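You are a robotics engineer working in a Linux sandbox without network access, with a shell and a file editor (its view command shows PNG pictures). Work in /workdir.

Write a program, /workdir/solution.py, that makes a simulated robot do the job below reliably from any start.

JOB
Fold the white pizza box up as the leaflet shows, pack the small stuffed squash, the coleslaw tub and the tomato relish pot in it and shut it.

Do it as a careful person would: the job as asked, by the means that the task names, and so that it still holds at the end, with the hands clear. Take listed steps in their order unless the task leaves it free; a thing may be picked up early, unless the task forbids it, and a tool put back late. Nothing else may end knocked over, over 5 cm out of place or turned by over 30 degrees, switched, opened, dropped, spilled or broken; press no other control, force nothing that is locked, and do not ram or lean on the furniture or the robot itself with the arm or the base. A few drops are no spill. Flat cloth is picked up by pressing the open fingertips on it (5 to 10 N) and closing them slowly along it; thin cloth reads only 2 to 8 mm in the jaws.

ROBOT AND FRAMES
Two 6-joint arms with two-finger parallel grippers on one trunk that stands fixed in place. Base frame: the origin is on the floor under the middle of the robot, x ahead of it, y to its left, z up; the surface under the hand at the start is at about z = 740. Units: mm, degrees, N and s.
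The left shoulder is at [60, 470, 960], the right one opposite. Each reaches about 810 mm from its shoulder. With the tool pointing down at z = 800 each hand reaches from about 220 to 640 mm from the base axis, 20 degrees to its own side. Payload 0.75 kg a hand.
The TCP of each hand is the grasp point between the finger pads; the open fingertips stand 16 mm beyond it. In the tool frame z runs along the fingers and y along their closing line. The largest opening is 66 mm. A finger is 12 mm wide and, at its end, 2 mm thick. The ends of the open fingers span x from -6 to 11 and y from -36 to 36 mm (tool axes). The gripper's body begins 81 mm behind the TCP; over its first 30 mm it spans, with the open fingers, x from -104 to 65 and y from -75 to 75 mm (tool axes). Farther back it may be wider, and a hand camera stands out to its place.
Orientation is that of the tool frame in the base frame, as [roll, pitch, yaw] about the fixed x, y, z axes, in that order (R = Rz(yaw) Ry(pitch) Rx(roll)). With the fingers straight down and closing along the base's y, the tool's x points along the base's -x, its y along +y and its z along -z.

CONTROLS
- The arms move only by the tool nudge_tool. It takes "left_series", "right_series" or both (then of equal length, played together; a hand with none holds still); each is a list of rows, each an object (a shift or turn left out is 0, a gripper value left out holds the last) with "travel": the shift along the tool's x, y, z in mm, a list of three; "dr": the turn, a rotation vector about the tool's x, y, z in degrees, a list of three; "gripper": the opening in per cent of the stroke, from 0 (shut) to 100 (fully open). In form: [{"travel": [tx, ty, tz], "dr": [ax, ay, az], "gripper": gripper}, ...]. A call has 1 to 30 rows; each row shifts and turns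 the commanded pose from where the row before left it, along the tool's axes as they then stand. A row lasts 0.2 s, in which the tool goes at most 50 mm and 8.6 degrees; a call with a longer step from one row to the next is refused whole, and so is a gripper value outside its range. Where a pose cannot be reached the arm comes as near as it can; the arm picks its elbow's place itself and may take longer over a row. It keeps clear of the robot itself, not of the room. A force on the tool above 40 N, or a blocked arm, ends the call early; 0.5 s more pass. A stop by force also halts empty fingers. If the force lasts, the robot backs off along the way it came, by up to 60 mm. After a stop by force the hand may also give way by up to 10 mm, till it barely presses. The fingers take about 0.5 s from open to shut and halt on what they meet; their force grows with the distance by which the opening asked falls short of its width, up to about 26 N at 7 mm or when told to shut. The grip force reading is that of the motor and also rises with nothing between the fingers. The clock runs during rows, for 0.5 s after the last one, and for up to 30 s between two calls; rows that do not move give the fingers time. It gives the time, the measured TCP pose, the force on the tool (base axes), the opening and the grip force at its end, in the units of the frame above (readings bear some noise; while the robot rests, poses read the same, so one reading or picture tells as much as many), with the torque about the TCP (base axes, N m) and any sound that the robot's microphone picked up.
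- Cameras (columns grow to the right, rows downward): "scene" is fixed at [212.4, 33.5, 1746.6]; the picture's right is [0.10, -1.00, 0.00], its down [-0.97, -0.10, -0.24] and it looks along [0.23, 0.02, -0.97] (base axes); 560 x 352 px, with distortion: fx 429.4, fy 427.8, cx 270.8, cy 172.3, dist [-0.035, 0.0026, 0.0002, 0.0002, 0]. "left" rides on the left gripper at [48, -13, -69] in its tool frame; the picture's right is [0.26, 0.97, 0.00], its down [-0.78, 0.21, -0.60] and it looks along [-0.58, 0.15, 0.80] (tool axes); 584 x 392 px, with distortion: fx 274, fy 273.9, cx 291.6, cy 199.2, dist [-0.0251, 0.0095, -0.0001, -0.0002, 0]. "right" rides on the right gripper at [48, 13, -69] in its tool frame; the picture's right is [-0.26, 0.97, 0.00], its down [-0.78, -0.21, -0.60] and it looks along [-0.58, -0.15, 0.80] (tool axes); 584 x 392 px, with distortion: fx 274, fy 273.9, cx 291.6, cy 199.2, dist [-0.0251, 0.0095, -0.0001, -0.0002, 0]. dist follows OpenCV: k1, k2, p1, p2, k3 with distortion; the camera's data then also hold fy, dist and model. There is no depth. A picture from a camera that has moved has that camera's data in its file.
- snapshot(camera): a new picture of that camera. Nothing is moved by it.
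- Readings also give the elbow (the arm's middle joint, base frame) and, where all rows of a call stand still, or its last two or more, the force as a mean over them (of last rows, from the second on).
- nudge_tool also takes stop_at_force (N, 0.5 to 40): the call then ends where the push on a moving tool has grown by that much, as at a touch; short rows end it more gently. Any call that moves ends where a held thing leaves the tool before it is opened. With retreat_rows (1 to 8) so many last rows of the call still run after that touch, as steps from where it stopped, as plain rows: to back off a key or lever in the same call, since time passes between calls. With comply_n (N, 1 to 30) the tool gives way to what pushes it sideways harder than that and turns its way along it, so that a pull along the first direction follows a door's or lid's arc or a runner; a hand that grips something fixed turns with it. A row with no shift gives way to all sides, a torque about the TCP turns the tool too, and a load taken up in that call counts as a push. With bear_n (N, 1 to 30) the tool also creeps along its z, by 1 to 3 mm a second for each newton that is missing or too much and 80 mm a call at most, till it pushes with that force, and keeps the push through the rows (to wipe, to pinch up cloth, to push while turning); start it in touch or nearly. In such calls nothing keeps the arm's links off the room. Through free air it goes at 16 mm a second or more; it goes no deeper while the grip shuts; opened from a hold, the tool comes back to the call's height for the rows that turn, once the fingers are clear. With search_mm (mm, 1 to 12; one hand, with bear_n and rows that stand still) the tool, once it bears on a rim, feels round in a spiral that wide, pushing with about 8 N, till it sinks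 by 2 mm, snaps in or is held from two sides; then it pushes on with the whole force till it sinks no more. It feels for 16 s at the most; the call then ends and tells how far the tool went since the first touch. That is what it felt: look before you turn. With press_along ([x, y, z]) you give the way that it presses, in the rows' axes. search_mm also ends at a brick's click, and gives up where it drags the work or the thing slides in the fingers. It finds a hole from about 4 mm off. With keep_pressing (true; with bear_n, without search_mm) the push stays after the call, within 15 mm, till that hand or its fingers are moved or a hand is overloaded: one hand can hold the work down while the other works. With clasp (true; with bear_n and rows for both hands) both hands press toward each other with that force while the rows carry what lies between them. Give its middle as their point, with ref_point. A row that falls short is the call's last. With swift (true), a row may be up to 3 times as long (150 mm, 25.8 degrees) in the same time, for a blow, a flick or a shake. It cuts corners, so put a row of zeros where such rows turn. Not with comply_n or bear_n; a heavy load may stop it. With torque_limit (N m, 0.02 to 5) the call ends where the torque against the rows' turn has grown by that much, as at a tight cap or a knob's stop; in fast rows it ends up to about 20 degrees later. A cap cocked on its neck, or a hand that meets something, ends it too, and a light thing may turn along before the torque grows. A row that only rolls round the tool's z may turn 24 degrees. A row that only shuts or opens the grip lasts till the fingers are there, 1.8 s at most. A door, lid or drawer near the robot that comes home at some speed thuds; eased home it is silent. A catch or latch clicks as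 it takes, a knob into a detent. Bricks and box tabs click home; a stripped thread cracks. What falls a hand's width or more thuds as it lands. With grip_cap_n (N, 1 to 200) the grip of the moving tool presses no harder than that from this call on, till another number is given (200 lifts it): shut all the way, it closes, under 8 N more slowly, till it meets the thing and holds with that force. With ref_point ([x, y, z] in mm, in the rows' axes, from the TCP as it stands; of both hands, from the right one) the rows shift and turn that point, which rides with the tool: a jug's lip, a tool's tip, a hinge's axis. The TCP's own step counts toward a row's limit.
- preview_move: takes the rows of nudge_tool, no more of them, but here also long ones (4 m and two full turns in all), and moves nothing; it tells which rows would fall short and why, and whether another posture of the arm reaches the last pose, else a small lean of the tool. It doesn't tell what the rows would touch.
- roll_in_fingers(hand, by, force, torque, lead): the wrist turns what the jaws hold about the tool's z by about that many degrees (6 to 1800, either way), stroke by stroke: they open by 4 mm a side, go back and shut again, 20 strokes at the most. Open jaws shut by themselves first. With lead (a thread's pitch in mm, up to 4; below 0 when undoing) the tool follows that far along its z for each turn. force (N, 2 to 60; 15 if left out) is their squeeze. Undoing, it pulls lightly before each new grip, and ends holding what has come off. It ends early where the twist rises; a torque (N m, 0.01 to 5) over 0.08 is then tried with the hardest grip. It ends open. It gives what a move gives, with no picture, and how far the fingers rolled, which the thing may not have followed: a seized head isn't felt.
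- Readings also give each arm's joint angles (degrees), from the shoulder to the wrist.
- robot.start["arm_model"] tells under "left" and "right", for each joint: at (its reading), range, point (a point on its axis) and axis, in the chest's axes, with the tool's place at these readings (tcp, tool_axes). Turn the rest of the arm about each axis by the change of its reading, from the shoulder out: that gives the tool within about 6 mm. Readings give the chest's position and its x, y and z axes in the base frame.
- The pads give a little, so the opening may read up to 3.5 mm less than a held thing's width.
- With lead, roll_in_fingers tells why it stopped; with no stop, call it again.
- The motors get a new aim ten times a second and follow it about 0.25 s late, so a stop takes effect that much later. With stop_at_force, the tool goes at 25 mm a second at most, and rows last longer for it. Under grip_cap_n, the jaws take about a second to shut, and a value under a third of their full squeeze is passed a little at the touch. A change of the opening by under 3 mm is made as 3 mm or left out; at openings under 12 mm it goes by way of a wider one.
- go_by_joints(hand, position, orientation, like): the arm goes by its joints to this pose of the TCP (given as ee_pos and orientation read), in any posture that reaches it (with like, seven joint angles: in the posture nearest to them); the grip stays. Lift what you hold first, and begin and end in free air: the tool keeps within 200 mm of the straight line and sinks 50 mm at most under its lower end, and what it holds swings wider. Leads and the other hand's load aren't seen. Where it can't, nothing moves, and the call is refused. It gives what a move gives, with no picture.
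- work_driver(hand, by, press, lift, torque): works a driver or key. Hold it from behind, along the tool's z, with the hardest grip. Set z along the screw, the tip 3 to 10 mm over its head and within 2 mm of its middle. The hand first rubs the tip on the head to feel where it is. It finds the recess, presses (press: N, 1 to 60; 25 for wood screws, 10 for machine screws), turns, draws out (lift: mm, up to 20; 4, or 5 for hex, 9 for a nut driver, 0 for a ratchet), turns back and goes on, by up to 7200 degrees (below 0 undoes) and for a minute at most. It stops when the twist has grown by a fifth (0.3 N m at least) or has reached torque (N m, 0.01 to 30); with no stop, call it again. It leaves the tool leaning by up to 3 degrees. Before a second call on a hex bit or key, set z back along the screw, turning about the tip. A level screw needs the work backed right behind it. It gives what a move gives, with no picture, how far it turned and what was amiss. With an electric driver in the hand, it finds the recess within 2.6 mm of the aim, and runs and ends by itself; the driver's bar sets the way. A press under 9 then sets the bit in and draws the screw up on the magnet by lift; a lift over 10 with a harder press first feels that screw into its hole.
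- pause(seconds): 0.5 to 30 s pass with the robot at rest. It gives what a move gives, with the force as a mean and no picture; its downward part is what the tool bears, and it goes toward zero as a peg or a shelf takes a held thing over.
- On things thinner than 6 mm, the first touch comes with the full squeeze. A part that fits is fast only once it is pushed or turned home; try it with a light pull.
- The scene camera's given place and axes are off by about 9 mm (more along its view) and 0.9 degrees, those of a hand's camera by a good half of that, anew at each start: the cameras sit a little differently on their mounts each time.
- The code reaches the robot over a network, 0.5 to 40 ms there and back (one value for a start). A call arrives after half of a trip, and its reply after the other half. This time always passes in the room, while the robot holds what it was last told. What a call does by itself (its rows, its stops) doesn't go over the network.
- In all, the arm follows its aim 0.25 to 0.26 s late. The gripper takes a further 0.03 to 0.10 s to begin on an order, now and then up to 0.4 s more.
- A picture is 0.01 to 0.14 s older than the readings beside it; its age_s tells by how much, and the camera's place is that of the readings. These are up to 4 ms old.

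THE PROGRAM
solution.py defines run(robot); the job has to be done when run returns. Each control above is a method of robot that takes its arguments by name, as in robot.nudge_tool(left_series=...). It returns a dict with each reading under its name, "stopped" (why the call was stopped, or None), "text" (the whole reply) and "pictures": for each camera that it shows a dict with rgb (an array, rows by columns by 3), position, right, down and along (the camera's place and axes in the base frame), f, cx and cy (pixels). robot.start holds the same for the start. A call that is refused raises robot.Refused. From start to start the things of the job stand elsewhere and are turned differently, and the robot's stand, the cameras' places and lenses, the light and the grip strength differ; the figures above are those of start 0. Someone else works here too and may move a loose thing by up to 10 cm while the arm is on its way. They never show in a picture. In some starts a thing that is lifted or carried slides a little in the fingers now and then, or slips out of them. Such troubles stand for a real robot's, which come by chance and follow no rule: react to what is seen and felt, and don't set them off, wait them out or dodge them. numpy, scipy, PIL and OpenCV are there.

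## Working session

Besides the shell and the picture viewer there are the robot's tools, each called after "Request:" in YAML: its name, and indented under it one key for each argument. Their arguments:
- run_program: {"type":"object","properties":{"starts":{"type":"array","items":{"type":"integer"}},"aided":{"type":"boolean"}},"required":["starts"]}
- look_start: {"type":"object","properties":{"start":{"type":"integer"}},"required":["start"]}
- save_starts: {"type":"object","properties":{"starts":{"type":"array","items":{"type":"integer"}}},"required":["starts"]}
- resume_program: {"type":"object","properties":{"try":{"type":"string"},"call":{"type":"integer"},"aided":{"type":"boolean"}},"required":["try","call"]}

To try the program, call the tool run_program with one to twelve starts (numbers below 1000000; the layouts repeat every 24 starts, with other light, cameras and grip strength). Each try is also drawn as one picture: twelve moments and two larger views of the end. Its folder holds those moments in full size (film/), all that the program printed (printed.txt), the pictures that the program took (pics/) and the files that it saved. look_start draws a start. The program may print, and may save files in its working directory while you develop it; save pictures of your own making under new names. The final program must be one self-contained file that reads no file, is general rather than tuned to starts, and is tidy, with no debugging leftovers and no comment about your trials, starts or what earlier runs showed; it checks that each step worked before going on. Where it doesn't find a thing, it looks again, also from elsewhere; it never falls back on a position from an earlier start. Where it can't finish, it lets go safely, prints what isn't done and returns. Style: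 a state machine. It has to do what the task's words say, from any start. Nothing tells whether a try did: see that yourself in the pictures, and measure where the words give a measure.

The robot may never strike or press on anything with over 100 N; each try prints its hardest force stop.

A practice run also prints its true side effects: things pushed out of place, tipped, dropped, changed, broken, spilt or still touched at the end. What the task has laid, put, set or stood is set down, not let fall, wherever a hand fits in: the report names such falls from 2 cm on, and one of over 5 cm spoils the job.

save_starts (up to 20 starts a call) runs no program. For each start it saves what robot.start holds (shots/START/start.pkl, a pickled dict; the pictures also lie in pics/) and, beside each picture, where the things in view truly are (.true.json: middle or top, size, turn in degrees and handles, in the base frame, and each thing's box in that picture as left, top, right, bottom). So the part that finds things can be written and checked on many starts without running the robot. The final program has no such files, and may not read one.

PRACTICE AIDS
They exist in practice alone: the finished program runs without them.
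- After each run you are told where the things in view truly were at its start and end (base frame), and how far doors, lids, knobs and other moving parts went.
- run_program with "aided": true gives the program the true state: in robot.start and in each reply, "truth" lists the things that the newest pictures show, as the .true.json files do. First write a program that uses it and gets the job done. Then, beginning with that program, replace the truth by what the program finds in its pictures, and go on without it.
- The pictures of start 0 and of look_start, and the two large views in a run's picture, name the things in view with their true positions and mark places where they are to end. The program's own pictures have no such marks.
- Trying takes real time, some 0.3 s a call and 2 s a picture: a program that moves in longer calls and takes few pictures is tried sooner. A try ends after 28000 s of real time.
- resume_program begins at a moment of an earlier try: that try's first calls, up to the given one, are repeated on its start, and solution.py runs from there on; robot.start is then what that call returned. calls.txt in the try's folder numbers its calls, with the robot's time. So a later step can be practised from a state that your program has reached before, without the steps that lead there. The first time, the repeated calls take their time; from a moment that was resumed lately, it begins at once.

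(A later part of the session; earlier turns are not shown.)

```bash
cd /workdir; cat src/i_pack.py; cat dev/hook.py; cat res.py; cat build.sh seg.sh; ls dev | tr '\n' ' '
```

```text
# ---------------------------------------------------------------- packing

class Food(NamedTuple):
    name: str
    width: float
    length: float
    height: float
    spot: tuple  # its place in the box

    @property
    def oblong(self):
        return self.length > self.width

    def packed(self):
        """The food in its place, in the box's frame."""
        return Item(self, vec(*self.spot, CARD), 90)


FOODS = [Food("relish pot", 42, 42, 30, (42, -42)), Food("coleslaw tub", 56, 56, 38, (42, 24)), Food("squash", 57, 126, 37, (-44, -7))]
BOARD = 10


class Item(NamedTuple):
    """A food where it stands: the middle of its foot, and the heading of its length."""
    food: Food
    foot: np.ndarray
    heading: float = 0
    score: float = 0

    def body(self):
        """Points round its top."""
        rim = Spotter.ROUND * vec(self.food.length, self.food.width, 0) / 2
        return self.foot + Z * self.food.height + rim @ about(2, self.heading).T

    def seated(self, level):
        return self._replace(foot=vec(*self.foot[:2], level))


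class Spotter:
    """Finds a food by its rim: a pale lid on something darker, or yellow flesh on something less yellow."""

    ROUND = np.column_stack([cosd(np.arange(0, 360, 9)), sind(np.arange(0, 360, 9)), np.zeros(40)])

    def __init__(self, view, food):
        self.view, self.food = view, food
        red, green, blue = cv2.split(view.colour)
        pale = (blue > .55 * red) & (view.green < .7) & (blue > 40)
        yellow = (np.minimum(green, .8 * red) - blue) / (red + green + blue + 15)
        self.filling = ((blue < .55 * red) & (view.green < 0) if food.oblong else pale).astype("f4")
        self.tone = np.clip(yellow / .06, 0, 5) if food.oblong else (
            np.log((blue + 15) / np.sqrt(red + 15)) / .15 - .6 * np.clip(view.green, 0, 2))

    def outline(self, feet, headings, every=1):
        """Points of the silhouette and their outward normals; on the camera's side it runs below the rim."""
        half, spins, power = vec(self.food.length, self.food.width, 2) / 2, about(2, -headings), .3 * self.food.oblong
        signs, sizes = np.sign(self.ROUND[::every]), np.abs(self.ROUND[::every])
        points, normals = (signs * sizes ** (1 - power) * half) @ spins, unit(signs * sizes ** (1 + power) / half) @ spins
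        facing = np.clip(3 * (normals * unit((self.view.eye - feet) * [1, 1, 0])[:, None]).sum(-1, keepdims=True), 0, 1)
        drop = 5 + 9 * facing if self.food.oblong else 5 * facing
        return feet[:, None] + points + Z * (self.food.height - drop), normals

    def scores(self, feet, headings, slack, every=1):
        view = self.view
        points, normals = self.outline(feet, headings, every)
        slack = max(slack, 1.4 * norm(feet[0] - view.eye) / view.focal[0])
        inner, outer = (view.pixels(points + normals * step) for step in (-slack, slack))
        step = np.tanh(view.sample(self.tone, inner) - view.sample(self.tone, outer))
        seen = 1 - np.maximum(view.sample(view.hidden, inner), view.sample(view.hidden, outer))
        middle = points.mean(1, keepdims=True)
        filled = view.sample(self.filling, view.pixels(middle + .72 * (points - middle)))
        return ((step - .6 * (1 - filled)) * seen + .3 * (1 - seen)).mean(1)

    def best(self, middle, reach, shunned=()):
        """The likeliest place within some reach of a point, away from the shunned ones."""
        view, food = self.view, self.food
        feet = middle + 4 * np.array([(x, y, 0) for x in range(-reach // 4, reach // 4 + 1) for y in range(-reach // 4, reach // 4 + 1)])
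        for point in shunned:
            feet = feet[norm((feet - point)[:, :2]) > 25]
        tops = view.pixels(feet[:, None] + Z * food.height + self.ROUND[::7] * food.width / 4)
        feet = feet[np.concatenate([view.sample(self.filling, part).mean(1) for part in np.array_split(tops, 4)]) > .7]
        if not len(feet):
            return Item(food, NOWHERE)
        headings = np.arange(0, 180, 10 if food.oblong else 180)
        scores = np.array([self.scores(feet, np.full(len(feet), heading), 4, 2) for heading in headings])
        items = []
        for _ in range(3):
            heading, foot = np.unravel_index(scores.argmax(), scores.shape)
            items.append(self.refine(feet[foot], headings[heading]))
            scores[:, norm(feet - feet[foot]) < 20] = -1
        return max(items, key=lambda item: item.score)

    def refine(self, foot, heading):
        """Climb to the best fit; from near by, a lid's size also tells how far off it is."""
        sight = unit(foot + Z * self.food.height - self.view.eye)
        free = [X, Y, 2 * sight * (norm(foot - self.view.eye) < 350 and not self.food.oblong)]
        moves = np.array(list(itertools.product(*[(0, -1, 1)] * 3, (0, -1, 1) if self.food.oblong else (0,))))
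        for pitch in (3, 3, 2, 2, 1.5, 1.5, 1, 1, 1, .5, .5):
            feet, headings = foot + pitch * moves[:, :3] @ free, heading + pitch * moves[:, 3]
            scores = self.scores(feet, headings, max(pitch, 1.2))
            best = np.argmax(scores - .01 * np.maximum(np.abs(feet[:, 2] - TABLE - BOARD / 2) - BOARD, 0))
            foot, heading = feet[best], headings[best]
        return Item(self.food, foot, heading, self.scores(feet, headings, 2.5)[best])


class Grip(NamedTuple):
    """How a hand stands to hold a food: the camera's heading, the lean toward it, and the lean to the side."""
    side: int
    heading: float
    tilt: float
    roll: float = 0

    def way(self, item, back=0, up=0):
        axes = turn(vec(cosd(self.heading), sind(self.heading), 0) * self.roll) @ lean(self.heading, self.tilt)
        tcp = item.foot + Z * (item.food.height - 7 + up) - back * axes[:, 2]
        return Way(tcp + axes @ fingertip(0, 0), axes)

    def lookout(self, item):
        way = self.way(item, 42 + .27 * item.food.length)
        return way.shifted(way.axes[:, 0] * .24 * item.food.length)

    def awkwardness(self):
        return .35 * self.tilt + .6 * abs(self.roll)


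class Pick(Step):
    """Take a food from above."""
    CARRY, SQUEEZE = 62, 5.5

    def __init__(self, item, pick):
        self.item, self.pick = item, pick

    @classmethod
    def grips(cls, work, item):
        """For each hand and lean, the best way to take a food where it stands, and the room it leaves."""
        others = np.vstack([work.box.centre + outline_of(work.box, 2) @ work.box.axes.T,
                            *(other.body() for other in work.items.values() if other.food != item.food)])
        rolls = (0, 9, -9, 18, -18) if item.food.oblong else (0,)
        for (side, hand), tilt, roll in itertools.product(work.hands.items(), (0, 14, 21, 27, 38), rolls):
            bearing = atand(*(item.foot - SHOULDER[side])[1::-1])
            headings = item.heading + vec(0, 180) if item.food.oblong else bearing + vec(0, 20, -20, 45, -45, 75, -75)
            rooms = []
            for grip in (Grip(side, heading, tilt, roll) for heading in headings):
                ways = [grip.lookout(item), grip.way(item), grip.way(item, up=cls.CARRY)]
                room = min(work.room.leeway(hand, ways, Places(NOWHERE[None], vec(0)), low=False)[0], AMPLE - grip.awkwardness())
                if room > 5 and gap(ways[1], others) > 5:
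                    rooms.append((grip, room))
            if rooms:
                yield max(rooms, key=lambda pair: pair[1])

    def aim(self, work, hand):
        """Look at the food from just above, and correct the grip."""
        food = self.item.food
        work.park([work.hands[-hand.side]], work.ceiling())
        work.travel(hand, self.pick.lookout(self.item), self.CARRY + 30 if hand is work.left else work.ceiling())
        seen = work.spot(hand, food, self.item.foot, 120)
        if not seen:
            work.lose(food)
            work.misses.append(self.item.foot)
            raise Setback(f"the {food.name} is not where it was")
        spin = (seen.heading - self.item.heading + 90) % 180 - 90 if food.oblong else 0
        if norm((seen.foot - self.item.foot)[:2]) > 20 or abs(spin) > 10:
            raise Setback(f"the {food.name} is not quite where it was")
        self.item, self.pick = seen, self.pick._replace(heading=self.pick.heading + spin)

    def take(self, work, hand):
        """Close on the food gently."""
        food, grasp = self.item.food, self.pick.way(self.item)
        work.home_in(hand, [self.pick.way(self.item, 36)])
        work.glide(hand, [grasp], step=12)
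        work.move(hand, [grasp._replace(grip=0)] * 9, grip_cap_n=self.SQUEEZE + 1.5 * (not food.oblong))
        if abs(hand.opening - food.width + 2) > 6:
            raise Setback(f"the {food.name} is not between the fingers")

    def carry(self, work, hand, ways, **options):
        width = hand.opening
        if not work.move(hand, [way._replace(width=width, grip=0) for way in ways], free=True, **options) or hand.opening < width - 6:
            work.lose(self.item.food)
            raise Setback(f"the {self.item.food.name} did not stay in the fingers")

    def set_down(self, work, hand, way):
        """Lower the food to where the hand stands at this waypoint, and let go of it."""
        self.carry(work, hand, [way.shifted(Z * up) for up in (7, 1)], step=5)
        work.move(hand, [way.shifted(Z)] * 3)


class Fetch(Pick):
    """Move a food that no hand can pack from where it stands to where the packed ones stood."""

    @classmethod
    def option(cls, work, item):
        astray = work.packed and norm((np.mean(list(work.packed.values()), 0) - item.foot)[:2]) > 40
        grips = list(cls.grips(work, item)) if astray else []
        return grips and cls(item, max(grips, key=lambda pair: pair[1] - .5 * abs(pair[0].roll))[0])

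    def carry_out(self, work):
        hand = work.hands[self.pick.side]
        self.aim(work, hand)
        self.take(work, hand)
        shift = (np.mean(list(work.packed.values()), 0) - self.item.foot) * [1, 1, 0]
        if self.item.food.oblong:
            along = about(2, self.item.heading) @ X
            shift = along * np.clip(shift @ along, -135, 135)
        moved = self.item._replace(foot=self.item.foot + shift)
        self.carry(work, hand, [self.pick.way(item, up=16) for item in (self.item, moved)], step=15)
        self.set_down(work, hand, self.pick.way(moved))
        work.items[moved.food] = moved
        work.glide(hand, [self.pick.way(moved, *off) for off in ((0, 30), (30, self.CARRY))], step=20)


class Pack(Pick):
    """Carry a food level just over the walls and set it down in its place."""

    def __init__(self, item, pick, heading, room):
        super().__init__(item, pick)
        self.place, self.room = pick._replace(heading=heading), room
        self.keys = {pick.side: [self.place.way(item.food.packed(), up=up) for up in (self.CARRY, 0)]}

    @classmethod
    def options(cls, work, item):
        obstacles = np.vstack([outline_of(work.box, 1), *(food.packed().body() for food in work.packed)])
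        options = []
        for pick, room in cls.grips(work, item):
            for heading in (90, -90) if item.food.oblong else range(-170, 181, 20):
                place = pick._replace(heading=heading)
                if min(gap(place.way(item.food.packed(), *off), obstacles) for off in ((0, 0), (0, 30), (30, cls.CARRY))) > 6:
                    options.append(cls(item, pick, heading, room))
        return options

    def spin(self, yaw):
        return wrap(self.place.heading + yaw - self.pick.heading)

    def margin(self, work, places):
        start, end = self.pick.way(self.item, up=self.CARRY), self.keys[self.pick.side][0]
        shares = vec(0, .33, .67, 1)
        tcps = start.tcp() + shares[:, None] * (places.at([end.tcp()]) - start.tcp())
        axes = about(2, shares * self.spin(places.yaws)[:, None]) @ start.axes
        return np.minimum(np.minimum(super().margin(work, places), work.hands[self.pick.side].spare(tcps, axes)), self.room)

    def over(self, box, share):
        """A waypoint on the way from where the food stood to its place."""
        start, end = self.item.seated(TABLE + CARD), box.at(*self.item.food.packed().foot)
        return self.pick._replace(heading=self.pick.heading + share * self.spin(box.yaw)).way(
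            start._replace(foot=start.foot + share * (end - start.foot)), up=self.CARRY)

    def carry_out(self, work):
        hand, food, aimed = work.hands[self.pick.side], self.item.food, work.box
        self.aim(work, hand)
        self.take(work, hand)
        self.carry(work, hand, [self.over(aimed, share) for share in np.linspace(0, .6, 4)], step=20)
        if work.see(hand) and norm(work.box.centre - aimed.centre) > 22 and self.margin(work, Places.of(work.box))[0] < 0:
            self.carry(work, hand, [self.over(aimed, .3), self.over(aimed, 0), self.pick.way(self.item, up=14)], step=15)
            self.set_down(work, hand, self.pick.way(self.item))
            raise Setback("the box was not where it had been")
        there = self.place.way(food.packed()).placed(work.box)
        self.carry(work, hand, [self.over(work.box, .8), self.over(work.box, 1), there.shifted(Z * 14)], step=15)
        self.set_down(work, hand, there)
        work.packed[food] = work.items.pop(food).foot
        work.glide(hand, work.placed([self.place.way(food.packed(), *off) for off in ((0, 30), (30, self.CARRY))]), step=20)


# ---- dev hook
import pickle, sys, time, zlib, traceback
np.set_printoptions(precision=1,suppress=True,linewidth=250,formatter={'float':lambda v:'%.1f'%v})
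_N={'right side':1,'left side':2,'right front ear':3,'left front ear':4,'right back ear':5,'left back ear':6,'front wall':7,'wall top':8,'inner wall':9,'back wall':10,'lid':11,'right lid wing':12,'left lid wing':13,'lid flap':14}
_S='B ns fs nfe ffe nbe fbe fw wt iw bw l nw fwg fl'.split()
class D: at={}; calls=0; truth=None; ang=np.zeros(15); shown=np.zeros(15); t=0; box=None; tilt=0; pics=0; z=0; things={}; states=[]; shots=[]; work=None; stop=None
def log(*a):
    with open('out.txt','a') as f: f.write(' '.join(str(x) for x in a)+'\n')
_print=print
def print(*a): log('PRINT',*a)
def _truth(r):
    for t in r.get('truth') or []:
        n=t['name']
        if n=='white pizza box': D.box=Box(vec(*t['centre'][:2],740),wrap(t['yaw']-180)); D.tilt=t['tilt']; D.z=t['centre'][2]
        elif n[16:] in _N and n.startswith('white'): D.ang[_N[n[16:]]]=t['now']
        elif 'centre' in t: D.things[n]=t
def _tr():
    o=[]
    for i in range(15):
        if abs(D.ang[i]-D.shown[i])>=1.5: o.append('%s=%.0f'%(_S[i],D.ang[i])); D.shown[i]=D.ang[i]
    for n,t in D.things.items():
        p=vec(*t['centre'],t.get('tilt',0))
        if n in D.at and norm(p-D.at[n])>2: o.append('%s %.0f,%.0f,%.0f t%.0f'%(n.split()[-1],*p)+(' B%s'%D.box.local(p[:3])[:2] if D.box else '')); D.at[n]=p
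        D.at.setdefault(n,p)
    if D.box is not None: o.append('box %.0f,%.0f %.0f'%(*D.box.centre[:2],D.box.yaw)+(' z%.0f t%.0f'%(D.z,D.tilt) if D.tilt or D.z>742 else ''))
    return ' '.join(o)
def _who():
    f=sys._getframe(2); o=[]
    while f and len(o)<2:
        if f.f_code.co_name not in('go','move','bear','glide','_go','<genexpr>','<listcomp>','_see'): o.append('%s:%d'%(f.f_code.co_name,f.f_lineno) if not o else f.f_code.co_name)
        f=f.f_back
    return '<'.join(o)
_take0=Body._take
def _take(s,r):
    D.calls+=1; D.t=r['time_s']; _take0(s,r); _truth(r); D.last=r
    if r['stopped']: log('  STOP',r['stopped'][:110])
    for l in r['text'].splitlines():
        if l.startswith('heard') or 'out of reach' in l: log('  ',l[:160])
Body._take=_take
_go0=Body.go
def _go(s,paths,*a,**k):
    ok=_go0(s,paths,*a,**k); o=[]
    for h,w in paths.items():
        b=s.box; tb=D.box or b
        o+=[h.name[0],'e',(h.pose()[0]-h.pose(h.aim.joints)[0])@b.axes,'tip',tb.local(h.tip(w[-1].finger)),'F',h.force@b.axes,'op %.1f/%.0f'%(h.opening,D.last[h.name+'_gripper_force'])]
    log('   %d %s'%(D.calls,_who()),*o,_tr()); return ok
Body.go=_go
def _picture(s,c):
    r=s.robot.snapshot(camera=c); D.calls+=1; D.pics+=1; _truth(r); D.pic=r['pictures'][c]; D.cam=c; return D.pic
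Body.picture=_picture
_fit0=Workplace.fit
def _fit(s,view,doubts):
    t0=time.process_time(); f=_fit0(s,view,doubts)
    D.shots.append(dict(n=D.pics,call=D.calls,cam=D.cam,lens={k:v for k,v in D.pic.items() if k!='rgb'},eye=view.eye,axes=view.axes,pivot=view.pivot,box=tuple(s.box),doubts=doubts,truth=D.box and tuple(D.box._replace(angles=D.ang.copy())))); pickle.dump(D.shots,open('shots.pkl','wb'))
    if not f: log('  LOOK %d %s FAILED'%(D.pics,D.cam),_tr()); return f
    b=f.box; o=[]
    for i in range(1,15):
        if s.box.doubts[i]>3 or abs(b.angles[i]-D.ang[i])>4: o.append('%s %.0f(%.0f)~%.1f'%(_S[i],b.angles[i],D.ang[i],b.doubts[i]))
    log('  LOOK %d %s %.0f %.2f blur %.1f'%(D.pics,D.cam,f.score,f.share,f.blur),'moved',s.box.local(b.centre)[:2],'%.1f'%(b.yaw-s.box.yaw),*(['err',D.box.local(b.centre)[:2],'%.1f'%(b.yaw-D.box.yaw)] if D.box else []),'rise %.1f'%(f.view.pivot-view.pivot)[2],rotvec(f.view.axes@view.axes.T)[:2],*o,'%.1fs'%(time.process_time()-t0))
    return f
Workplace.fit=_fit
_note0=Workplace.note
def _note(s,view,item,least):
    r=_note0(s,view,item,least); t=[t for n,t in D.things.items() if item.food.name in n]
    D.spots.append(dict(n=D.pics,cam=D.cam,lens={k:v for k,v in D.pic.items() if k!='rgb'},eye=view.eye,axes=view.axes,pivot=view.pivot,food=item.food.name,foot=item.foot,heading=item.heading,truth=t)); pickle.dump(D.spots,open('spots.pkl','wb'))
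    log('  SPOT %d %s %s %.2f'%(D.pics,D.cam,item.food.name,item.score),item.foot,'%.0f'%item.heading,'level',r and r.foot[2],*(['err',item.foot[:2]-t[0]['centre'][:2],'%.0f'%((item.heading-t[0]['yaw'])%180-90)] if t else [])); return r
Workplace.note=_note; D.spots=[]
_cal0=Hand.calibrate
def _cal(s,si,box,known):
    log('  CAL',s.name,[('%.0f %.2f %.1f'%(f.score,f.share,f.blur)) for _,f in si],s.camera[0]); b=_cal0(s,si,box,known)
    log('  offsets',s.offsets,s.shift,'res',[np.round(b.at(*f.box.local(f.view.pivot))-s.pose(j)[0],1).tolist() for j,f in si],'err',D.box and D.box.local(b.centre),D.box and b.yaw-D.box.yaw); return b
Hand.calibrate=_cal
_choose0=Workplace.choose
def _choose(s,tasks,later=()):
    t0=time.process_time(); st=_choose0(s,tasks,later)
    if not st: log(' NOSTEP',type(tasks[0][0]).__name__); return st
    log(' STEP',type(st).__name__,{k:(_S[v.panel] if k=='crease' else v) for k,v in vars(st).items() if k in('crease','finger','corner','middle','x','pick','place','wing')},'margin %.0f'%st.margin(s,Places.of(s.box))[0],'at',s.box.centre[:2],'%.0f'%s.box.yaw,'cpu %.1f'%(time.process_time()-t0)); return st
Workplace.choose=_choose
for _c in (Drag,Slide):
    def _wrap(f):
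        def g(s,work,path): log(' CARRY',type(s).__name__,s.way.point,work.box.centre[:2],'%.0f'%work.box.yaw,'->',path[-1].centre[:2],'%.0f'%path[-1].yaw); return f(s,work,path)
        return g
    _c.carry=_wrap(_c.carry)
def _state(name,f):
    def g(s):
        log('== %s call %d t %.0f cpu %.0f'%(name,D.calls,D.t,time.process_time()),'angles',' '.join('%s=%.0f'%(_S[i],a) for i,a in enumerate(s.work.box.angles) if a>3))
        w=s.work; r,room=w.robot,w.room; w.robot=w.room=None
        if room is not None and not getattr(D,'room',0): D.room=1; pickle.dump(vars(room),open('room.pkl','wb'))
        D.states.append((D.calls,name,_plain(s),D.ang.copy())); w.robot,w.room=r,room; pickle.dump(D.states,open('states.pkl','wb'))
        if name==D.stop: return 'done'
        return f(s)
    return g
def _plain(o):
    if isinstance(o,(Job,Workplace,Hand)): return ('obj',type(o).__name__,{k:_plain(v) for k,v in vars(o).items() if k!='hands'})
    if isinstance(o,tuple) and hasattr(o,'_fields'): return ('nt',type(o).__name__,[_plain(v) for v in o])
    if isinstance(o,dict): return ('dict','',[(_plain(k),_plain(v)) for k,v in o.items()])
    return copy.deepcopy(o)
def _unplain(o):
    if isinstance(o,tuple) and len(o)==3 and isinstance(o[0],str):
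        if o[0]=='dict': return {_unplain(k):_unplain(v) for k,v in o[2]}
        c=globals()[o[1]]
        if o[0]=='nt': return c(*map(_unplain,o[2]))
        x=c.__new__(c); vars(x).update({k:_unplain(v) for k,v in o[2].items()}); return x
    if isinstance(o,dict): return {k:_unplain(v) for k,v in o.items()}
    return o
for _n,_f in list(vars(Job).items()):
    if callable(_f) and _f.__code__.co_argcount==1 and not _n.startswith('_') and _n not in ('locked',): setattr(Job,_n,_state(_n,_f))
RESUME=None
def run(robot):
    _truth(robot.start)
    try:
        if RESUME:
            import base64
            (D.calls,name,st,D.ang),room=pickle.loads(zlib.decompress(base64.b64decode(RESUME))); old=_unplain(st); job=Job(robot); w=old.work
            w.robot=robot; w.hands={-1:w.left,1:w.right}; w.room=Room.__new__(Room); vars(w.room).update(room)
            for k,v in vars(job.work).items(): vars(w).setdefault(k,v)
            vars(job).update(vars(old)); job.run(name)
        else: Job(robot).run()
    except Exception: log(traceback.format_exc())
    log('END call %d t %.0f cpu %.0f'%(D.calls,D.t,time.process_time()),' '.join('%s=%.0f'%(_S[i],a) for i,a in enumerate(D.ang) if a>3))
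# res.py RUN_DIR CALL [stop_state]: solution.py that resumes the state saved at that call
import sys,pickle,zlib,base64,subprocess,glob
d=glob.glob('runs/%s*'%sys.argv[1])[0]; S=[s for s in pickle.load(open(d+'/states.pkl','rb')) if s[0]==int(sys.argv[2])]
subprocess.run(['./build.sh','hook'])
open('solution.py','a').write('RESUME=%r\n'%base64.b64encode(zlib.compress(pickle.dumps((S[-1],pickle.load(open(d+'/room.pkl','rb'))))))+('D.stop=%r\n'%sys.argv[3] if len(sys.argv)>3 else '')); print(d,S[-1][:2])
#!/bin/bash
# build.sh [dev file]: core.py = library for offline tests; solution.py = library (+ dev hook)
cd /workdir; cat src/*.py > dev/core.py; cat src/*.py ${1:+dev/$1.py} > solution.py
#!/bin/bash
# seg.sh RUN_startK from_call to_call
awk -v a=$2 -v b=$3 '/^== /{n=$4} /^   [0-9]+ /{n=$1} n>=a && n<=b' runs/$1/out.txt | sed 's/<carry_out//; s/carry_out/co/g' | cut -c1-${4:-230}
_f.py _g.py _h.py _i.py all.sh cal.pkl core.py dry.py e1.py e10.py e11.py e12.py e13.py e14.py e15.py e16.py e17.py e18.py e19.py e2.py e20.py e21.py e22.py e23.py e24.py e25.py e26.py e27.py e28.py e29.py e3.py e30.py e31.py e32.py e33.py e34.py e35.py e36.py e37.py e38.py e39.py e4.py e40.py e41.py e42.py e43.py e44.py e45.py e46.py e47.py e5.py e6.py e7.py e8.py e9.py ed.py fake.py fing.py fing2.py flat.py flatfit.pkl fr.py g1.py g2.py g3.py hook.py ik.py kfit.py kfit2.py kfit3.py kin.py lag.py lib0.py lib1.py lib2.py lib4.py lib5.py p3.py p4.py p5.py p6.py p7.py p8.py p9.py q2.py rect.py refine.py sh.py stiff.py t1.py t2.py t3.py t4.py t5.py t6.py tab.py tf.py tf2.py 
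```

```bash
cd /workdir; cat src/d_see.py
```

```text
# ---------------------------------------------------------------- seeing the box

class View:
    """A picture freed of distortion, with its camera's place in the room."""

    DIRECTIONS = 16

    def __init__(self, picture, eye, axes, pivot):
        self.eye, self.axes, self.pivot = eye, axes, pivot
        self.focal, self.middle = vec(picture["f"], picture["fy"]), vec(picture["cx"], picture["cy"])
        lens = np.array([[picture["f"], 0, picture["cx"]], [0, picture["fy"], picture["cy"]], [0, 0, 1]])
        self.rgb = cv2.undistort(np.asarray(picture["rgb"], np.uint8), lens, vec(*picture["dist"]))
        self.size = vec(*self.rgb.shape[1::-1])
        smooth = cv2.GaussianBlur(self.rgb.astype("f4"), (0, 0), .8)
        self.colour = smooth * (200 / np.percentile(smooth.reshape(-1, 3)[::7], 97, axis=0)).astype("f4")
        red, green, blue = cv2.split(self.colour)
        self.green = (green - red) / (green + red + 20) / .08
        shade = -np.log(blue + 15) / .3
        self.channels = shade, self.green, np.maximum(self.green, -.3) + .6 * shade
        self.dark = np.maximum(red, green) < 66
        solid = cv2.morphologyEx(self.dark.astype("u1"), cv2.MORPH_OPEN, np.ones((8, 8), "u1"))
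        self.hidden = cv2.dilate(solid, np.ones((9, 9), "u1")).astype("f4")
        self.hidden[:3] = self.hidden[-3:] = self.hidden[:, :3] = self.hidden[:, -3:] = 1
        self._votes = {}

    def pixels(self, points):
        seen = (points - self.eye) @ self.axes
        return seen[..., :2] / np.maximum(seen[..., 2:], 1) * self.focal + self.middle

    def rays(self, pixels):
        flat = (pixels - self.middle) / self.focal
        return unit(np.concatenate([flat, np.ones_like(flat[..., :1])], -1)) @ self.axes.T

    def on_level(self, pixels, height):
        rays = self.rays(pixels)
        return self.eye + rays * (height - self.eye[2]) / np.minimum(rays[..., 2:], -1e-3)

    def nudged(self, rise, tilt):
        """The same picture with the camera raised, and tilted about its pivot."""
        other, spin = copy.copy(self), turn([*tilt, 0])
        other.pivot = self.pivot + rise * Z
        other.eye, other.axes = other.pivot + spin @ (self.eye - self.pivot), spin @ self.axes
        return other

    def carried(self, seen, known):
        """The same picture with the camera moved so that the box, as it was seen, lies where it is known to."""
        other = copy.copy(self)
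        other.eye, other.pivot = known.at(*seen.local(self.eye)), known.at(*seen.local(self.pivot))
        other.axes = known.axes @ seen.axes.T @ self.axes
        return other

    @staticmethod
    def sample(image, pixels):
        pixels = pixels.astype("f4")
        return cv2.remap(image, pixels[..., 0], pixels[..., 1], cv2.INTER_LINEAR, borderMode=cv2.BORDER_REPLICATE)

    def votes(self, slack):
        """Half-size maps of how well an edge of each kind and direction, or a face, fits within some pixels."""
        if slack not in self._votes:
            disc = cv2.getStructuringElement(cv2.MORPH_ELLIPSE, (slack | 1, slack | 1))
            clear, maps = 1 - self.hidden[::2, ::2], []
            for channel in self.channels:
                dx, dy = (cv2.Sobel(cv2.pyrDown(channel), cv2.CV_32F, *d, scale=.25) for d in ((1, 0), (0, 1)))
                for angle in np.arange(self.DIRECTIONS) * 360 / self.DIRECTIONS:
                    c, s = float(cosd(angle)), float(sind(angle))
                    step = np.clip(2.2 * (c * dx + s * dy - 1.4 * np.abs(c * dy - s * dx)) - .2, 0, 1) * clear
                    maps.append((cv2.blur(cv2.dilate(step, disc), (3, 3)) - .35) * clear)
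            maps.append(-cv2.erode((self.green[::2, ::2] > .6) * clear, disc))
            self._votes[slack] = np.array(maps, "f4")
        return self._votes[slack]


class Edges:
    """The edges of the box that a view should show, each with the way its picture gets greener or darker."""

    def __init__(self, view, box):
        self.frames = origins, axes = box.frames()
        inward = np.array([panel.out for panel in PANELS]) * np.tan(np.radians(np.clip(box.angles, 0, 130) / 2))[:, None]
        flat = SHEET.points - CARD / 2 * inward[SHEET.valley]
        points = origins[SHEET.panel] + np.einsum("nij,nj->ni", axes[SHEET.panel], flat)
        pixels = view.pixels(points)
        index = np.flatnonzero(np.all((pixels > -40) & (pixels < view.size + 40), 1)
                               & ((points - view.eye) @ view.axes[:, 2] > 40))
        points, pixels = points[index], pixels[index]
        along = view.pixels(points + np.einsum("nij,nj->ni", axes[SHEET.panel[index]], SHEET.tangents[index])) - pixels
        normals = unit(along[:, ::-1] * [1, -1] + 1e-9)
        distance = norm(points - view.eye)
        aside = normals * np.maximum(.7 * view.focal[0] / distance, .6)[:, None]
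        reach, shade = SHEET.shades(self.frames, view.eye, view.rays(np.concatenate([pixels + aside, pixels - aside])))
        reach, shade = reach.reshape(2, -1), shade.reshape(2, -1)
        rim = reach.max(0) > 1e8
        step = np.where(rim, np.sign(reach[0] - reach[1]), shade[0] - shade[1])
        slot = index >= SHEET.first_slot
        step[slot] = -1
        keep = (np.abs(reach.min(0) - distance) < 5) & (np.abs(step) > .15) & ~(slot & rim)
        bright = np.where(step > 0, shade[1], shade[0]) < .1
        self.points, self.panel, self.channel = points[keep], SHEET.panel[index][keep], (rim * (1 + bright))[keep]
        self.normals = (normals * np.sign(step)[:, None])[keep]
        self.weights = (np.minimum(norm(along), 1) * np.where(rim, 1, np.minimum(.8 * np.abs(step), .6)))[keep]

    def measure(self, view, window):
        """How far each edge lies from its place along its normal, how clear it is, and whether it is in sight."""
        pixels = view.pixels(self.points)
        steps = np.arange(-window - 2, window + 2.1, .5)
        line = pixels[:, None] + steps[:, None] * self.normals[:, None]
        along = self.normals[:, None, ::-1] * [1.5, -1.5]
        profile = np.choose(self.channel[:, None], [sum(view.sample(channel, line + k * along) for k in (-1, 0, 1)) / 3
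                                                    for channel in view.channels])
        clear = view.sample(view.hidden, line)[:, 3:-3] < .5
        rise, steps = (profile[:, 6:] - profile[:, :-6]) * clear, steps[3:-3]
        before, peak, after = rise[:, :-2], rise[:, 1:-1], rise[:, 2:]
        worth = (peak >= before) * (peak > after) * (before != 0) * (after != 0) * np.clip(2.5 * peak - .3, 0, 1)
        each, best = np.arange(len(pixels)), np.argmax(worth * np.exp(-(steps[1:-1] / window) ** 2), 1)
        a, b, c = before[each, best], peak[each, best], after[each, best]
        offsets = steps[1:-1][best] + .25 * np.clip((a - c) / np.minimum(a - 2 * b + c, -1e-6), -1, 1)
        return offsets, worth[each, best], clear[:, len(steps) // 2]

    def slopes(self, view, pivot):
        """Pixels along the normals for each mm or degree of the box's place, the camera's error and the creases."""
        seen = (self.points - view.eye) @ view.axes
        scaled = self.normals * view.focal / seen[:, 2:]
        pull = np.column_stack([scaled, -(scaled * seen[:, :2]).sum(1) / seen[:, 2]]) @ view.axes.T
        origins, axes = self.frames
        creases = origins + np.einsum("kij,kj->ki", axes, [panel.crease for panel in PANELS])
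        hinges = np.einsum("kij,kj->ki", axes, np.cross([panel.out for panel in PANELS], Z))
        bends = (np.cross(self.points[:, None] - creases, pull[:, None]) * hinges).sum(2) * CARRIED[self.panel]
        turns = np.column_stack([np.cross(self.points - pivot, pull)[:, 2],
                                 -np.cross(self.points - view.pivot, pull)[:, :2], bends])
        return np.column_stack([pull * [1, 1, -1], np.radians(turns)])


class Fit(NamedTuple):
    """The box and the corrected view that explain a picture."""
    box: Box
    view: View
    score: float
    share: float  # of the edges in sight, those that were found
    blur: float  # how unsure the box's place is under the view's pivot
    found: np.ndarray  # for each panel, the found and the missed edges
    missed: np.ndarray

    def good(self):
        return self.share > .62 and self.score > 12


def refine(view, expected, start, doubt, windows=(7, 5, 3, 2.5, 2)):
    """Draw the box onto the edges near it. doubt: of its place and yaw, and of the camera's height and tilt."""
    place, yaw, rise, tilt = doubt
    spread = np.concatenate([[place, place, rise, yaw, tilt, tilt], expected.doubts])
    pivot = vec(*view.pivot[:2], TABLE)
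    change = np.concatenate([(start.at(*expected.local(pivot)) - pivot)[:2], [0, start.yaw - expected.yaw, 0, 0],
                             start.angles - expected.angles])

    def state():
        box = expected.moved(change[:2], change[3], pivot)._replace(angles=expected.angles + change[6:])
        return box, view.nudged(change[2], change[4:6])

    for window in windows:
        box, seen = state()
        edges = Edges(seen, box)
        if len(edges.points) < 5:
            return Fit(box, seen, -np.inf, 0, np.inf, *np.zeros((2, len(PANELS))))
        offsets, worth, in_sight = edges.measure(seen, window)
        slopes, step = edges.slopes(seen, pivot + vec(*change[:2], 0)), np.zeros(len(change))
        for scale in (.7 * window, .45 * window, .3 * window):
            weights = edges.weights * worth / (1 + ((offsets - slopes @ step) / scale) ** 2) ** 2 / .8 ** 2
            normal = slopes.T @ (slopes * weights[:, None]) + np.diag(spread ** -2.)
            step = np.linalg.solve(normal, slopes.T @ (weights * offsets) - change / spread ** 2)
        change = change + step
    box, seen = state()
    left = np.sqrt(np.diag(np.linalg.inv(normal)))
    hits = worth / (1 + ((offsets - slopes @ step) / 1.3) ** 4)
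    found, missed = (np.bincount(edges.panel, edges.weights * in_sight * w, len(PANELS)) for w in (hits, 1 - hits))
    score = found.sum() - .5 * missed.sum() - np.log1p((change / spread) ** 2 / 2).sum()
    return Fit(box._replace(doubts=left[6:]), seen, score, found.sum() / (found.sum() + missed.sum() + 1),
               norm(left[:2]), found, missed)


def search(view, box, reach, spin, pitch):
    """The best place for a box of this shape within some mm and degrees, tried pitch mm apart, and its score."""
    edges = Edges(view, box)
    spots = edges.frames[0][SHEET.spot_panel] + np.einsum("nij,nj->ni", edges.frames[1][SHEET.spot_panel], SHEET.spots)
    if len(edges.points) < 5:
        return -np.inf, box
    pivot = np.average(edges.points, 0, edges.weights)
    votes = view.votes(int(np.clip(pitch * view.focal[0] / norm(pivot - view.eye) * .8, 2, 15)))
    heading = np.round(atand(*edges.normals.T[::-1]) * View.DIRECTIONS / 360).astype(int) % View.DIRECTIONS
    layers = np.concatenate([heading + View.DIRECTIONS * edges.channel, np.full(len(spots), len(votes) - 1)])
    weights = np.concatenate([edges.weights, np.ones(len(spots))]).astype("f4")
    points = np.concatenate([edges.points, spots])
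    steps = pitch * np.arange(-int(reach / pitch), int(reach / pitch) + 1)
    shifts = np.array([(x, y, 0) for x in steps for y in steps if np.hypot(x, y) <= reach + pitch / 2])
    moves, results = (shifts @ view.axes).astype("f4")[:, None], []
    for angle in pitch / 2 * np.arange(-int(2 * spin / pitch), int(2 * spin / pitch) + 1):
        seen = ((pivot + (points - pivot) @ about(2, angle).T - view.eye) @ view.axes).astype("f4")
        depth = np.maximum(seen[:, 2] + moves[..., 2], 1)
        column, row = (np.clip((seen[:, k] + moves[..., k]) / depth * float(view.focal[k] / 2) + float(view.middle[k] / 2 + .5),
                               0, votes.shape[2 - k] - 1).astype("i4") for k in (0, 1))
        scores = votes[layers, row, column] @ weights
        results.append((scores.max(), box.moved(shifts[scores.argmax()], angle, pivot)))
    return max(results, key=lambda result: result[0])


def locate(view, expected, doubt):
    """Find the box in a view: a search over its place and its least known creases, then a fine fit."""
    place, yaw = doubt[:2]
    unsure = [panel for panel in np.argsort(-expected.doubts) if expected.doubts[panel] > 3]

    def bendings(box, panel, pitch):
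        reach = int(2.2 * expected.doubts[panel] / pitch)
        angles = expected.angles[panel] + pitch * np.arange(-reach, reach + 1)
        return [box.bent(panel, angle, expected.doubts[panel]) for angle in angles if angle > min(expected.angles[panel], 0) - pitch]

    def ranked(results):
        return [box for _, box in sorted(results, key=lambda result: -result[0])]

    pitch = float(np.clip(place / 2.5, 3, 10))
    shapes = bendings(expected, unsure[0], 10) if unsure else [expected]
    turns = 12 * np.arange(-int(yaw / 6), int(yaw / 6) + 1)
    starts = ranked(search(view, shape.moved(NOWHERE, angle), 2.5 * place, min(2.5 * yaw, 7 if len(turns) > 1 else 15), pitch)
                    for shape in shapes for angle in turns)
    fits = []
    for box in starts[:3]:
        if pitch > 5:
            box = search(view, box, pitch, pitch / 2, 3)[1]
        for panel in sorted(unsure):
            box = ranked(search(view, shape, 0, 0, 4) for shape in bendings(box, panel, 5))[0]
        fits.append(refine(view, expected, box, doubt))
    return max(fits, key=lambda fit: fit.score)


def camera_mount(side, picture):
    """Where a hand's camera sits in the tool frame, from the outlines of the open fingers against the card."""
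    eye, axes = nominal_mount(side)
    view, marks = View(picture, eye, axes, NOWHERE), []
    for s in (-1, 1):
        inner, outer, end = vec(-1.8, s * 33, 14.6), vec(8, s * 35.1, 14.6), vec(8, s * 33, 14.6)
        for corner, run, out in ((inner, vec(-.365, s * .101, -1), -X), (outer, vec(.201, s * .434, -1), X)):
            marks += [(corner + t * run, run, out) for t in np.linspace(3, 35, 9)]
        marks += [(inner + t * (end - inner), X, Z) for t in np.linspace(.2, .7, 5)]
    points, runs, outs = np.swapaxes(marks, 0, 1)
    bright = cv2.GaussianBlur(view.rgb[..., 1].astype("f4"), (0, 0), .7)

    def project(error):
        view.eye, view.axes = eye + error[:3], axes @ turn(error[3:])
        return view.pixels(points)

    error = np.zeros(6)
    for window, scale in ((45, 10), (30, 5), (15, 3), (8, 1.5), (4, .5), (3, .3)):
        pixels = project(error)
        normals = unit((view.pixels(points + .1 * runs) - pixels)[:, ::-1] * [1, -1])
        normals *= np.sign(((view.pixels(points + .1 * outs) - pixels) * normals).sum(1))[:, None]
        steps = np.arange(-window - 2, window + 2.1, .25)
        profile = view.sample(bright, pixels[:, None] + steps[:, None] * normals[:, None])
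        rise = (profile[:, 12:-4] - profile[:, 4:-12]) * (profile[:, :-16] < .55 * profile[:, 16:])
        found, clear = pixels + steps[8:-8][rise.argmax(1)][:, None] * normals, rise.max(1) > 15
        error = least_squares(lambda e: np.concatenate([((project(e) - found) * normals).sum(1) * clear, e[:3] * .1, e[3:] * 2]),
                              error, loss="cauchy", f_scale=scale).x
    agreed = np.mean(clear & (norm(project(error) - found) < 1.2))
    return agreed, (view.eye, view.axes)
```

```bash
cd /workdir; ls runs | tail -10; ./seg.sh 090_start9 296 365 210
```

```text
089_start22
089_start9
090_start0
090_start1
090_start12
090_start14
090_start18
090_start22
090_start7
090_start9
   296 travel:419<approach r e [-1.3 2.4 -0.4] tip [12.8 87.2 96.5] F [-4.1 -2.7 0.5] op 65.9/0 box 408,-251 4
  LOOK 67 right 62 0.89 blur 1.1 moved [-0.0 -0.0] 0.1 err [-1.4 1.4] -0.2 rise -0.3 [-0.0 0.2] ns 85(77)~5.0 nfe 72(72)~5.0 wt 77(80)~2.5 iw 1(1)~2.9 0.5s
   298 home_in:397<land r e [0.2 -1.1 0.3] tip [14.0 71.7 9.1] F [3.3 2.3 -0.7] op 65.9/0 box 408,-251 4
   299 touch:1277<land r e [-0.8 -1.9 -0.5] tip [13.4 70.8 2.5] F [2.5 3.6 20.0] op 65.9/0 box 408,-251 4
  LOOK 68 right 14 0.67 blur 1.4 moved [-0.0 1.0] -0.0 err [-1.5 2.4] -0.3 rise -0.0 [-0.1 -0.1] ns 85(77)~5.0 nfe 72(72)~5.0 0.3s
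   301 land:1448 r e [-0.9 -0.8 0.1] tip [13.3 70.3 3.1] F [6.6 8.6 26.2] op 65.1/0 box 408,-251 4
   302 bend:1475<bend r e [-1.6 -1.6 -0.0] tip [13.8 70.8 3.0] F [7.6 10.0 21.4] op 64.3/8 box 407,-252 4
   303 bend:1476<bend r e [-3.9 -2.6 -0.2] tip [13.9 70.9 3.0] F [0.2 1.5 26.1] op 61.3/8 fw=32 box 406,-254 5
   304 bend:1476<bend r e [-4.3 -3.0 -0.1] tip [13.4 70.7 3.2] F [0.7 1.3 18.5] op 58.1/8 ns=76 fs=73 nfe=75 ffe=73 fw=48 box 406,-254 5
   305 bend:1476<bend r e [-3.9 -2.5 -0.2] tip [13.6 71.0 3.3] F [-0.9 2.2 23.7] op 54.5/0 nfe=81 ffe=83 fw=64 box 406,-254 5
   306 straighten:1505 r e [-2.1 -1.6 0.2] tip [14.8 72.0 3.0] F [-2.9 -2.4 21.6] op 65.6/0 nfe=72 ffe=69 fw=28 wt=78 box 406,-254 5
   307 withdraw:1262 r e [0.8 0.2 -2.8] tip [13.5 67.3 110.5] F [-1.4 0.7 -1.8] op 65.6/0 box 409,-251 4
  LOOK 69 right 67 0.89 blur 1.3 moved [0.5 -1.9] 0.4 err [-2.0 0.6] 0.1 rise 0.1 [0.0 0.2] ns 85(76)~5.0 fs 73(73)~0.8 nfe 72(72)~5.0 ffe 69(69)~0.8 fw 30(28)~1.1 wt 77(78)~2.9 iw -0(1)~3.4 0.9s
== raise_front call 308 t 457 cpu 31 angles ns=85 fs=73 nfe=72 ffe=69 nbe=66 fbe=66 fw=30 wt=77
 STEP WallStroke {'crease': 'fw', 'finger': 1, 'middle': array([15.0, 86.6, 2.8])} margin 55 at [407.0 -250.6] 4 cpu 0.0
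   309 travel:419<approach r e [-0.5 1.8 -1.5] tip [12.5 80.9 102.2] F [-3.9 -2.8 1.1] op 65.6/0 box 409,-251 4
  LOOK 70 right 64 0.93 blur 1.2 moved [0.1 0.5] -0.2 err [-1.9 1.0] -0.1 rise 0.7 [-0.0 0.0] ns 85(76)~5.0 nfe 72(72)~5.0 iw -0(1)~2.3 0.4s
   311 home_in:397<land r e [0.8 0.5 1.4] tip [14.2 68.0 10.2] F [1.5 1.4 0.5] op 65.6/0 box 409,-251 4
   312 touch:1277<land r e [-0.7 -1.1 1.1] tip [13.0 66.6 3.8] F [2.6 2.8 20.8] op 65.3/0 box 409,-251 4
  LOOK 71 right 12 0.70 blur 1.4 moved [0.6 0.6] 0.3 err [-1.3 1.7] 0.1 rise 0.1 [-0.1 -0.1] ns 85(76)~5.0 nfe 72(72)~5.0 0.3s
   314 land:1448 r e [-1.2 -0.9 -0.1] tip [12.9 66.4 2.7] F [6.9 8.5 22.5] op 64.3/0 box 409,-251 4
   315 bend:1475<bend r e [-1.6 -1.1 -0.0] tip [12.6 67.1 2.9] F [8.0 7.7 23.2] op 62.6/9 box 409,-252 4
   316 bend:1476<bend r e [-3.7 -1.9 -0.1] tip [13.8 67.1 3.0] F [3.4 4.0 18.7] op 58.3/7 nfe=74 ffe=72 fw=47 box 407,-254 5
   317 bend:1476<bend r e [-3.6 -2.5 0.1] tip [13.8 66.6 3.1] F [0.7 3.3 20.8] op 53.2/7 nfe=82 ffe=84 fw=66 wt=76 box 407,-254 5
   318 bend:1476<bend r e [-3.1 -2.8 -0.1] tip [13.9 66.7 3.2] F [-0.2 1.2 27.2] op 45.9/1 nfe=102 ffe=104 fw=86 wt=65 box 407,-254 5
   319 bend:1520 r e [-3.4 1.3 1.4] tip [13.3 69.7 3.5] F [0.4 4.0 17.7] op 49.4/7 fs=75 nfe=85 ffe=85 fw=74 box 407,-254 5
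   320 bend:1520 r e [-4.9 3.5 0.1] tip [12.4 76.5 2.7] F [-0.9 4.1 20.3] op 36.7/0 wt=68 box 407,-258 5
   321 bend:1520 r e [-4.6 2.9 -0.2] tip [12.8 76.9 2.7] F [-0.0 3.5 21.5] op 23.8/2 fw=77 wt=59 iw=-2 box 407,-258 5
   322 bend:1520 r e [-4.5 3.1 -0.1] tip [12.9 77.0 2.7] F [-2.6 3.6 21.2] op 21.3/5 wt=54 box 407,-258 5
   324 straighten:1505 r e [-4.2 -1.7 -0.2] tip [13.6 76.4 2.8] F [-4.1 -3.1 21.9] op 65.9/0 nfe=72 ffe=71 fw=41 wt=64 box 407,-263 5
   325 withdraw:1262 r e [-0.5 -1.4 -2.6] tip [11.6 70.3 119.7] F [0.7 0.6 -2.3] op 65.9/0 box 411,-260 4
  LOOK 72 right 72 0.94 blur 1.4 moved [0.9 -10.0] -0.7 err [-1.7 0.8] -0.6 rise 0.4 [0.1 0.2] ns 85(77)~5.0 fs 75(76)~0.8 nfe 72(72)~5.0 ffe 71(71)~0.8 fw 41(40)~0.8 wt 63(64)~2.8 iw -2(-1)~3.2 0.9s
== raise_front call 326 t 487 cpu 33 angles ns=85 fs=75 nfe=72 ffe=71 nbe=66 fbe=66 fw=41 wt=63
== lock_front call 326 t 487 cpu 33 angles ns=85 fs=75 nfe=72 ffe=71 nbe=66 fbe=66 fw=41 wt=63
 STEP Lock {'x': -10, 'finger': 1} margin 54 at [409.3 -259.3] 3 cpu 0.0
   327 travel:419<approach r e [-4.3 -0.9 -3.7] tip [-14.2 137.6 110.6] F [-2.8 -5.2 0.2] op 65.9/0 box 411,-260 4
  LOOK 73 right 55 0.87 blur 1.8 moved [2.1 0.6] 0.1 err [0.4 1.4] -0.5 rise -0.8 [-0.1 -0.1] ns 77(77)~1.4 nfe 72(72)~5.0 iw -2(-1)~2.4 0.6s
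   329 home_in:397<push_up r e [-0.1 -1.8 -1.8] tip [-8.8 127.5 79.5] F [1.4 1.6 1.2] op 65.9/0 box 411,-260 4
   330 home_in:401<push_up r e [0.3 -0.8 -4.8] tip [-8.1 128.5 76.2] F [2.7 2.1 0.1] op 65.9/0 box 411,-260 4
   331 home_in:401<push_up r e [-1.2 -1.9 -4.6] tip [-9.7 127.4 76.7] F [-1.3 -1.2 -0.9] op 65.9/0 box 411,-260 4
   332 push_up:1630 r e [-0.8 1.3 2.5] tip [-10.2 86.0 70.1] F [3.6 5.0 0.9] op 65.9/0 ffe=74 fw=44 wt=94 iw=2 box 413,-283 4
   333 push_up:1632 r e [-1.0 -4.8 1.3] tip [-10.9 55.8 53.5] F [3.4 3.7 10.4] op 65.9/0 ns=89 fs=89 nfe=101 ffe=100 fw=67 wt=99 iw=7 box 413,-283 4
   334 free_ears:1639 r e [-0.8 -3.5 -1.6] tip [-11.2 57.0 53.0] F [0.2 2.2 2.7] op 50.8/5 nfe=98 ffe=96 box 414,-293 4
   335 free_ears:1641 r e [0.3 -7.5 -1.8] tip [-11.9 67.6 51.9] F [-3.1 -1.5 15.3] op 43.5/0 nfe=90 ffe=88 box 416,-302 4
   336 free_ears:1644 r e [0.2 -20.6 -9.9] tip [-10.4 108.7 41.6] F [-2.2 2.9 12.7] op 43.2/0 nfe=92 ffe=90 wt=97 iw=10 box 415,-324 3
   337 free_ears:1645 r e [0.3 -20.3 -11.5] tip [-9.5 107.4 39.6] F [-1.8 0.4 8.0] op 41.9/4 wt=99 iw=7 box 416,-325 4
   338 free_ears:1646 r e [4.4 -16.9 5.0] tip [-10.7 107.6 56.5] F [-3.5 -4.1 20.1] op 40.8/1 fs=90 nfe=90 ffe=88 wt=97 iw=11 box 420,-322 3
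   339 roll_over:1653 r e [5.4 -2.2 2.6] tip [-10.7 67.2 49.5] F [-8.3 -4.9 31.5] op 52.9/1 ns=90 wt=89 iw=22 box 420,-324 3
  STOP stopped in row 3 (right hand): the force on the tool passed its limit at 40 N (the readings are from after the
   340 roll_over:1660 r e [0.0 0.0 0.0] tip [-11.4 67.1 50.2] F [0.5 0.6 7.3] op 53.2/0 wt=87 iw=24 box 422,-323 3
  STOP stopped in row 5 (right hand): the force on the tool passed its limit at 46 N (the readings are from after the
   341 roll_over:1660 r e [0.0 0.0 0.0] tip [-11.2 66.4 48.8] F [-1.5 -0.9 8.5] op 42.1/1 wt=78 iw=37 box 422,-321 3
  STOP stopped in row 5 (right hand): the force on the tool passed its limit at 48 N (the readings are from after the
   342 roll_over:1660 r e [0.0 0.0 0.0] tip [-11.5 66.3 48.4] F [-2.4 -1.2 10.1] op 35.9/0 nfe=88 wt=76 iw=40 box 424,-318 3
  STOP stopped in row 5 (right hand): the force on the tool passed its limit at 50 N (the readings are from after the
   343 roll_over:1660 r e [0.0 0.0 0.0] tip [-10.9 68.3 49.1] F [1.0 -0.5 8.5] op 46.4/0 wt=78 iw=37 box 426,-321 4
  STOP stopped in row 6 (right hand): the force on the tool passed its limit at 54 N (the readings are from after the
   344 roll_over:1660 r e [0.0 0.0 0.0] tip [-11.4 68.3 49.3] F [0.9 1.5 7.4] op 42.9/2 box 428,-319 3
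  STOP stopped in row 6 (right hand): the force on the tool passed its limit at 45 N (the readings are from after the
   345 roll_over:1660 r e [0.0 0.0 0.0] tip [-11.0 69.1 49.5] F [0.2 -0.0 -0.1] op 32.7/0 iw=35 box 429,-313 3
  STOP stopped in row 6 (right hand): the force on the tool passed its limit at 42 N (the readings are from after the
   346 seat:1667 r e [0.0 0.0 0.0] tip [-11.1 70.8 50.8] F [0.4 0.4 3.4] op 0.0/0 fw=63 wt=81 box 430,-296 2
  STOP stopped in row 7 (right hand): the force on the tool passed its limit at 42 N (the readings are from after the
   347 seat:1670 r e [0.0 0.0 0.0] tip [-10.7 71.2 50.6] F [-0.9 0.6 6.4] op 0.0/0 wt=79 box 430,-296 2
   348 co:1609<step r e [0.7 4.2 4.1] tip [-11.4 134.7 54.8] F [4.1 4.0 2.8] op 65.3/0 wt=83 iw=31 box 420,-352 4
   349 withdraw:1262 r e [-0.9 -0.6 -1.6] tip [-11.7 132.0 108.4] F [0.1 0.4 -2.6] op 65.9/0 ns=87 fs=87 nfe=83 ffe=83 fw=41 wt=81 iw=25 box 419,-354 4
  LOOK 74 right 56 0.81 blur 3.1 moved [-9.2 -32.9] 0.1 err [-11.0 7.2] -0.4 rise 0.7 [0.2 0.1] ns 77(87)~2.0 fs 75(87)~1.9 nfe 80(83)~6.0 ffe 80(83)~6.0 fw 52(41)~2.2 wt 70(81)~5.9 iw 20(25)~7.1 1.1s
== lock_front call 350 t 530 cpu 35 angles ns=77 fs=75 nfe=80 ffe=80 nbe=65 fbe=66 fw=52 wt=70 iw=20
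 STEP Lock {'x': -10, 'finger': 1} margin 52 at [407.5 -347.6] 4 cpu 0.0
   351 travel:419<approach r e [-1.9 -0.7 -2.0] tip [-22.1 110.4 103.2] F [-2.7 -1.9 0.3] op 65.9/0 box 419,-354 4
  LOOK 75 right 28 0.64 blur 2.2 moved [4.8 2.3] 0.3 err [-6.2 9.4] -0.1 rise 2.0 [0.2 0.1] ns 77(87)~1.6 fs 76(87)~1.6 nfe 80(83)~6.0 ffe 80(83)~6.0 fw 51(41)~1.5 wt 73(81)~4.1 iw 24(25)~4.4 2.0s
   353 home_in:397<push_up r e [-1.4 0.1 0.9] tip [-17.6 101.5 68.8] F [0.3 1.8 1.1] op 65.9/0 box 419,-354 4
   354 push_up:1630 r e [0.2 -3.1 -1.4] tip [-16.1 66.4 66.8] F [3.2 2.1 -2.2] op 65.9/0 box 419,-354 4
   355 push_up:1632 r e [-5.6 -10.2 -10.0] tip [-18.4 68.8 42.8] F [3.7 1.8 -0.1] op 65.9/0 nfe=76 ffe=75 fw=22 box 420,-387 6
   356 free_ears:1639 r e [0.5 -3.5 0.7] tip [-16.4 87.7 43.6] F [3.6 1.8 -2.5] op 41.3/0 ns=84 fs=84 fw=32 box 425,-410 5
   357 free_ears:1641 r e [-2.8 -4.2 -1.0] tip [-20.0 87.6 41.9] F [-3.0 -0.8 2.4] op 34.3/1 fw=30 box 425,-410 5
   358 free_ears:1644 r e [-4.0 -21.2 -6.0] tip [-20.1 123.7 35.8] F [-3.8 -0.3 1.5] op 34.3/1 nfe=72 ffe=69 fw=22 wt=91 box 427,-436 5
   359 free_ears:1645 r e [-3.6 -19.2 -6.4] tip [-19.7 124.0 35.4] F [-3.4 -0.8 2.8] op 30.8/2 fw=20 box 427,-438 5
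   360 free_ears:1646 r e [-0.2 -10.2 -1.5] tip [-16.0 132.5 40.2] F [4.6 0.1 -2.7] op 30.2/0 fs=82 fw=28 wt=80 box 427,-438 5
   361 roll_over:1653 r e [-0.1 -4.6 -1.1] tip [-17.3 98.0 31.3] F [-1.5 -1.3 0.1] op 42.4/0 box 427,-438 5
   362 roll_over:1660 r e [-1.5 0.9 -0.0] tip [-18.3 93.8 37.3] F [4.3 1.8 -2.5] op 34.3/0 box 427,-438 5
   363 roll_over:1660 r e [0.4 0.1 2.4] tip [-16.2 95.3 35.6] F [0.9 0.5 1.0] op 31.3/0 box 427,-438 5
   364 roll_over:1660 r e [1.3 1.6 2.0] tip [-16.1 101.9 31.5] F [0.5 1.4 2.3] op 27.5/1 fw=24 box 428,-440 5
   365 roll_over:1660 r e [0.3 0.5 1.5] tip [-16.6 110.6 28.0] F [-0.5 0.7 2.9] op 22.7/1 fw=20 box 428,-446 5
```

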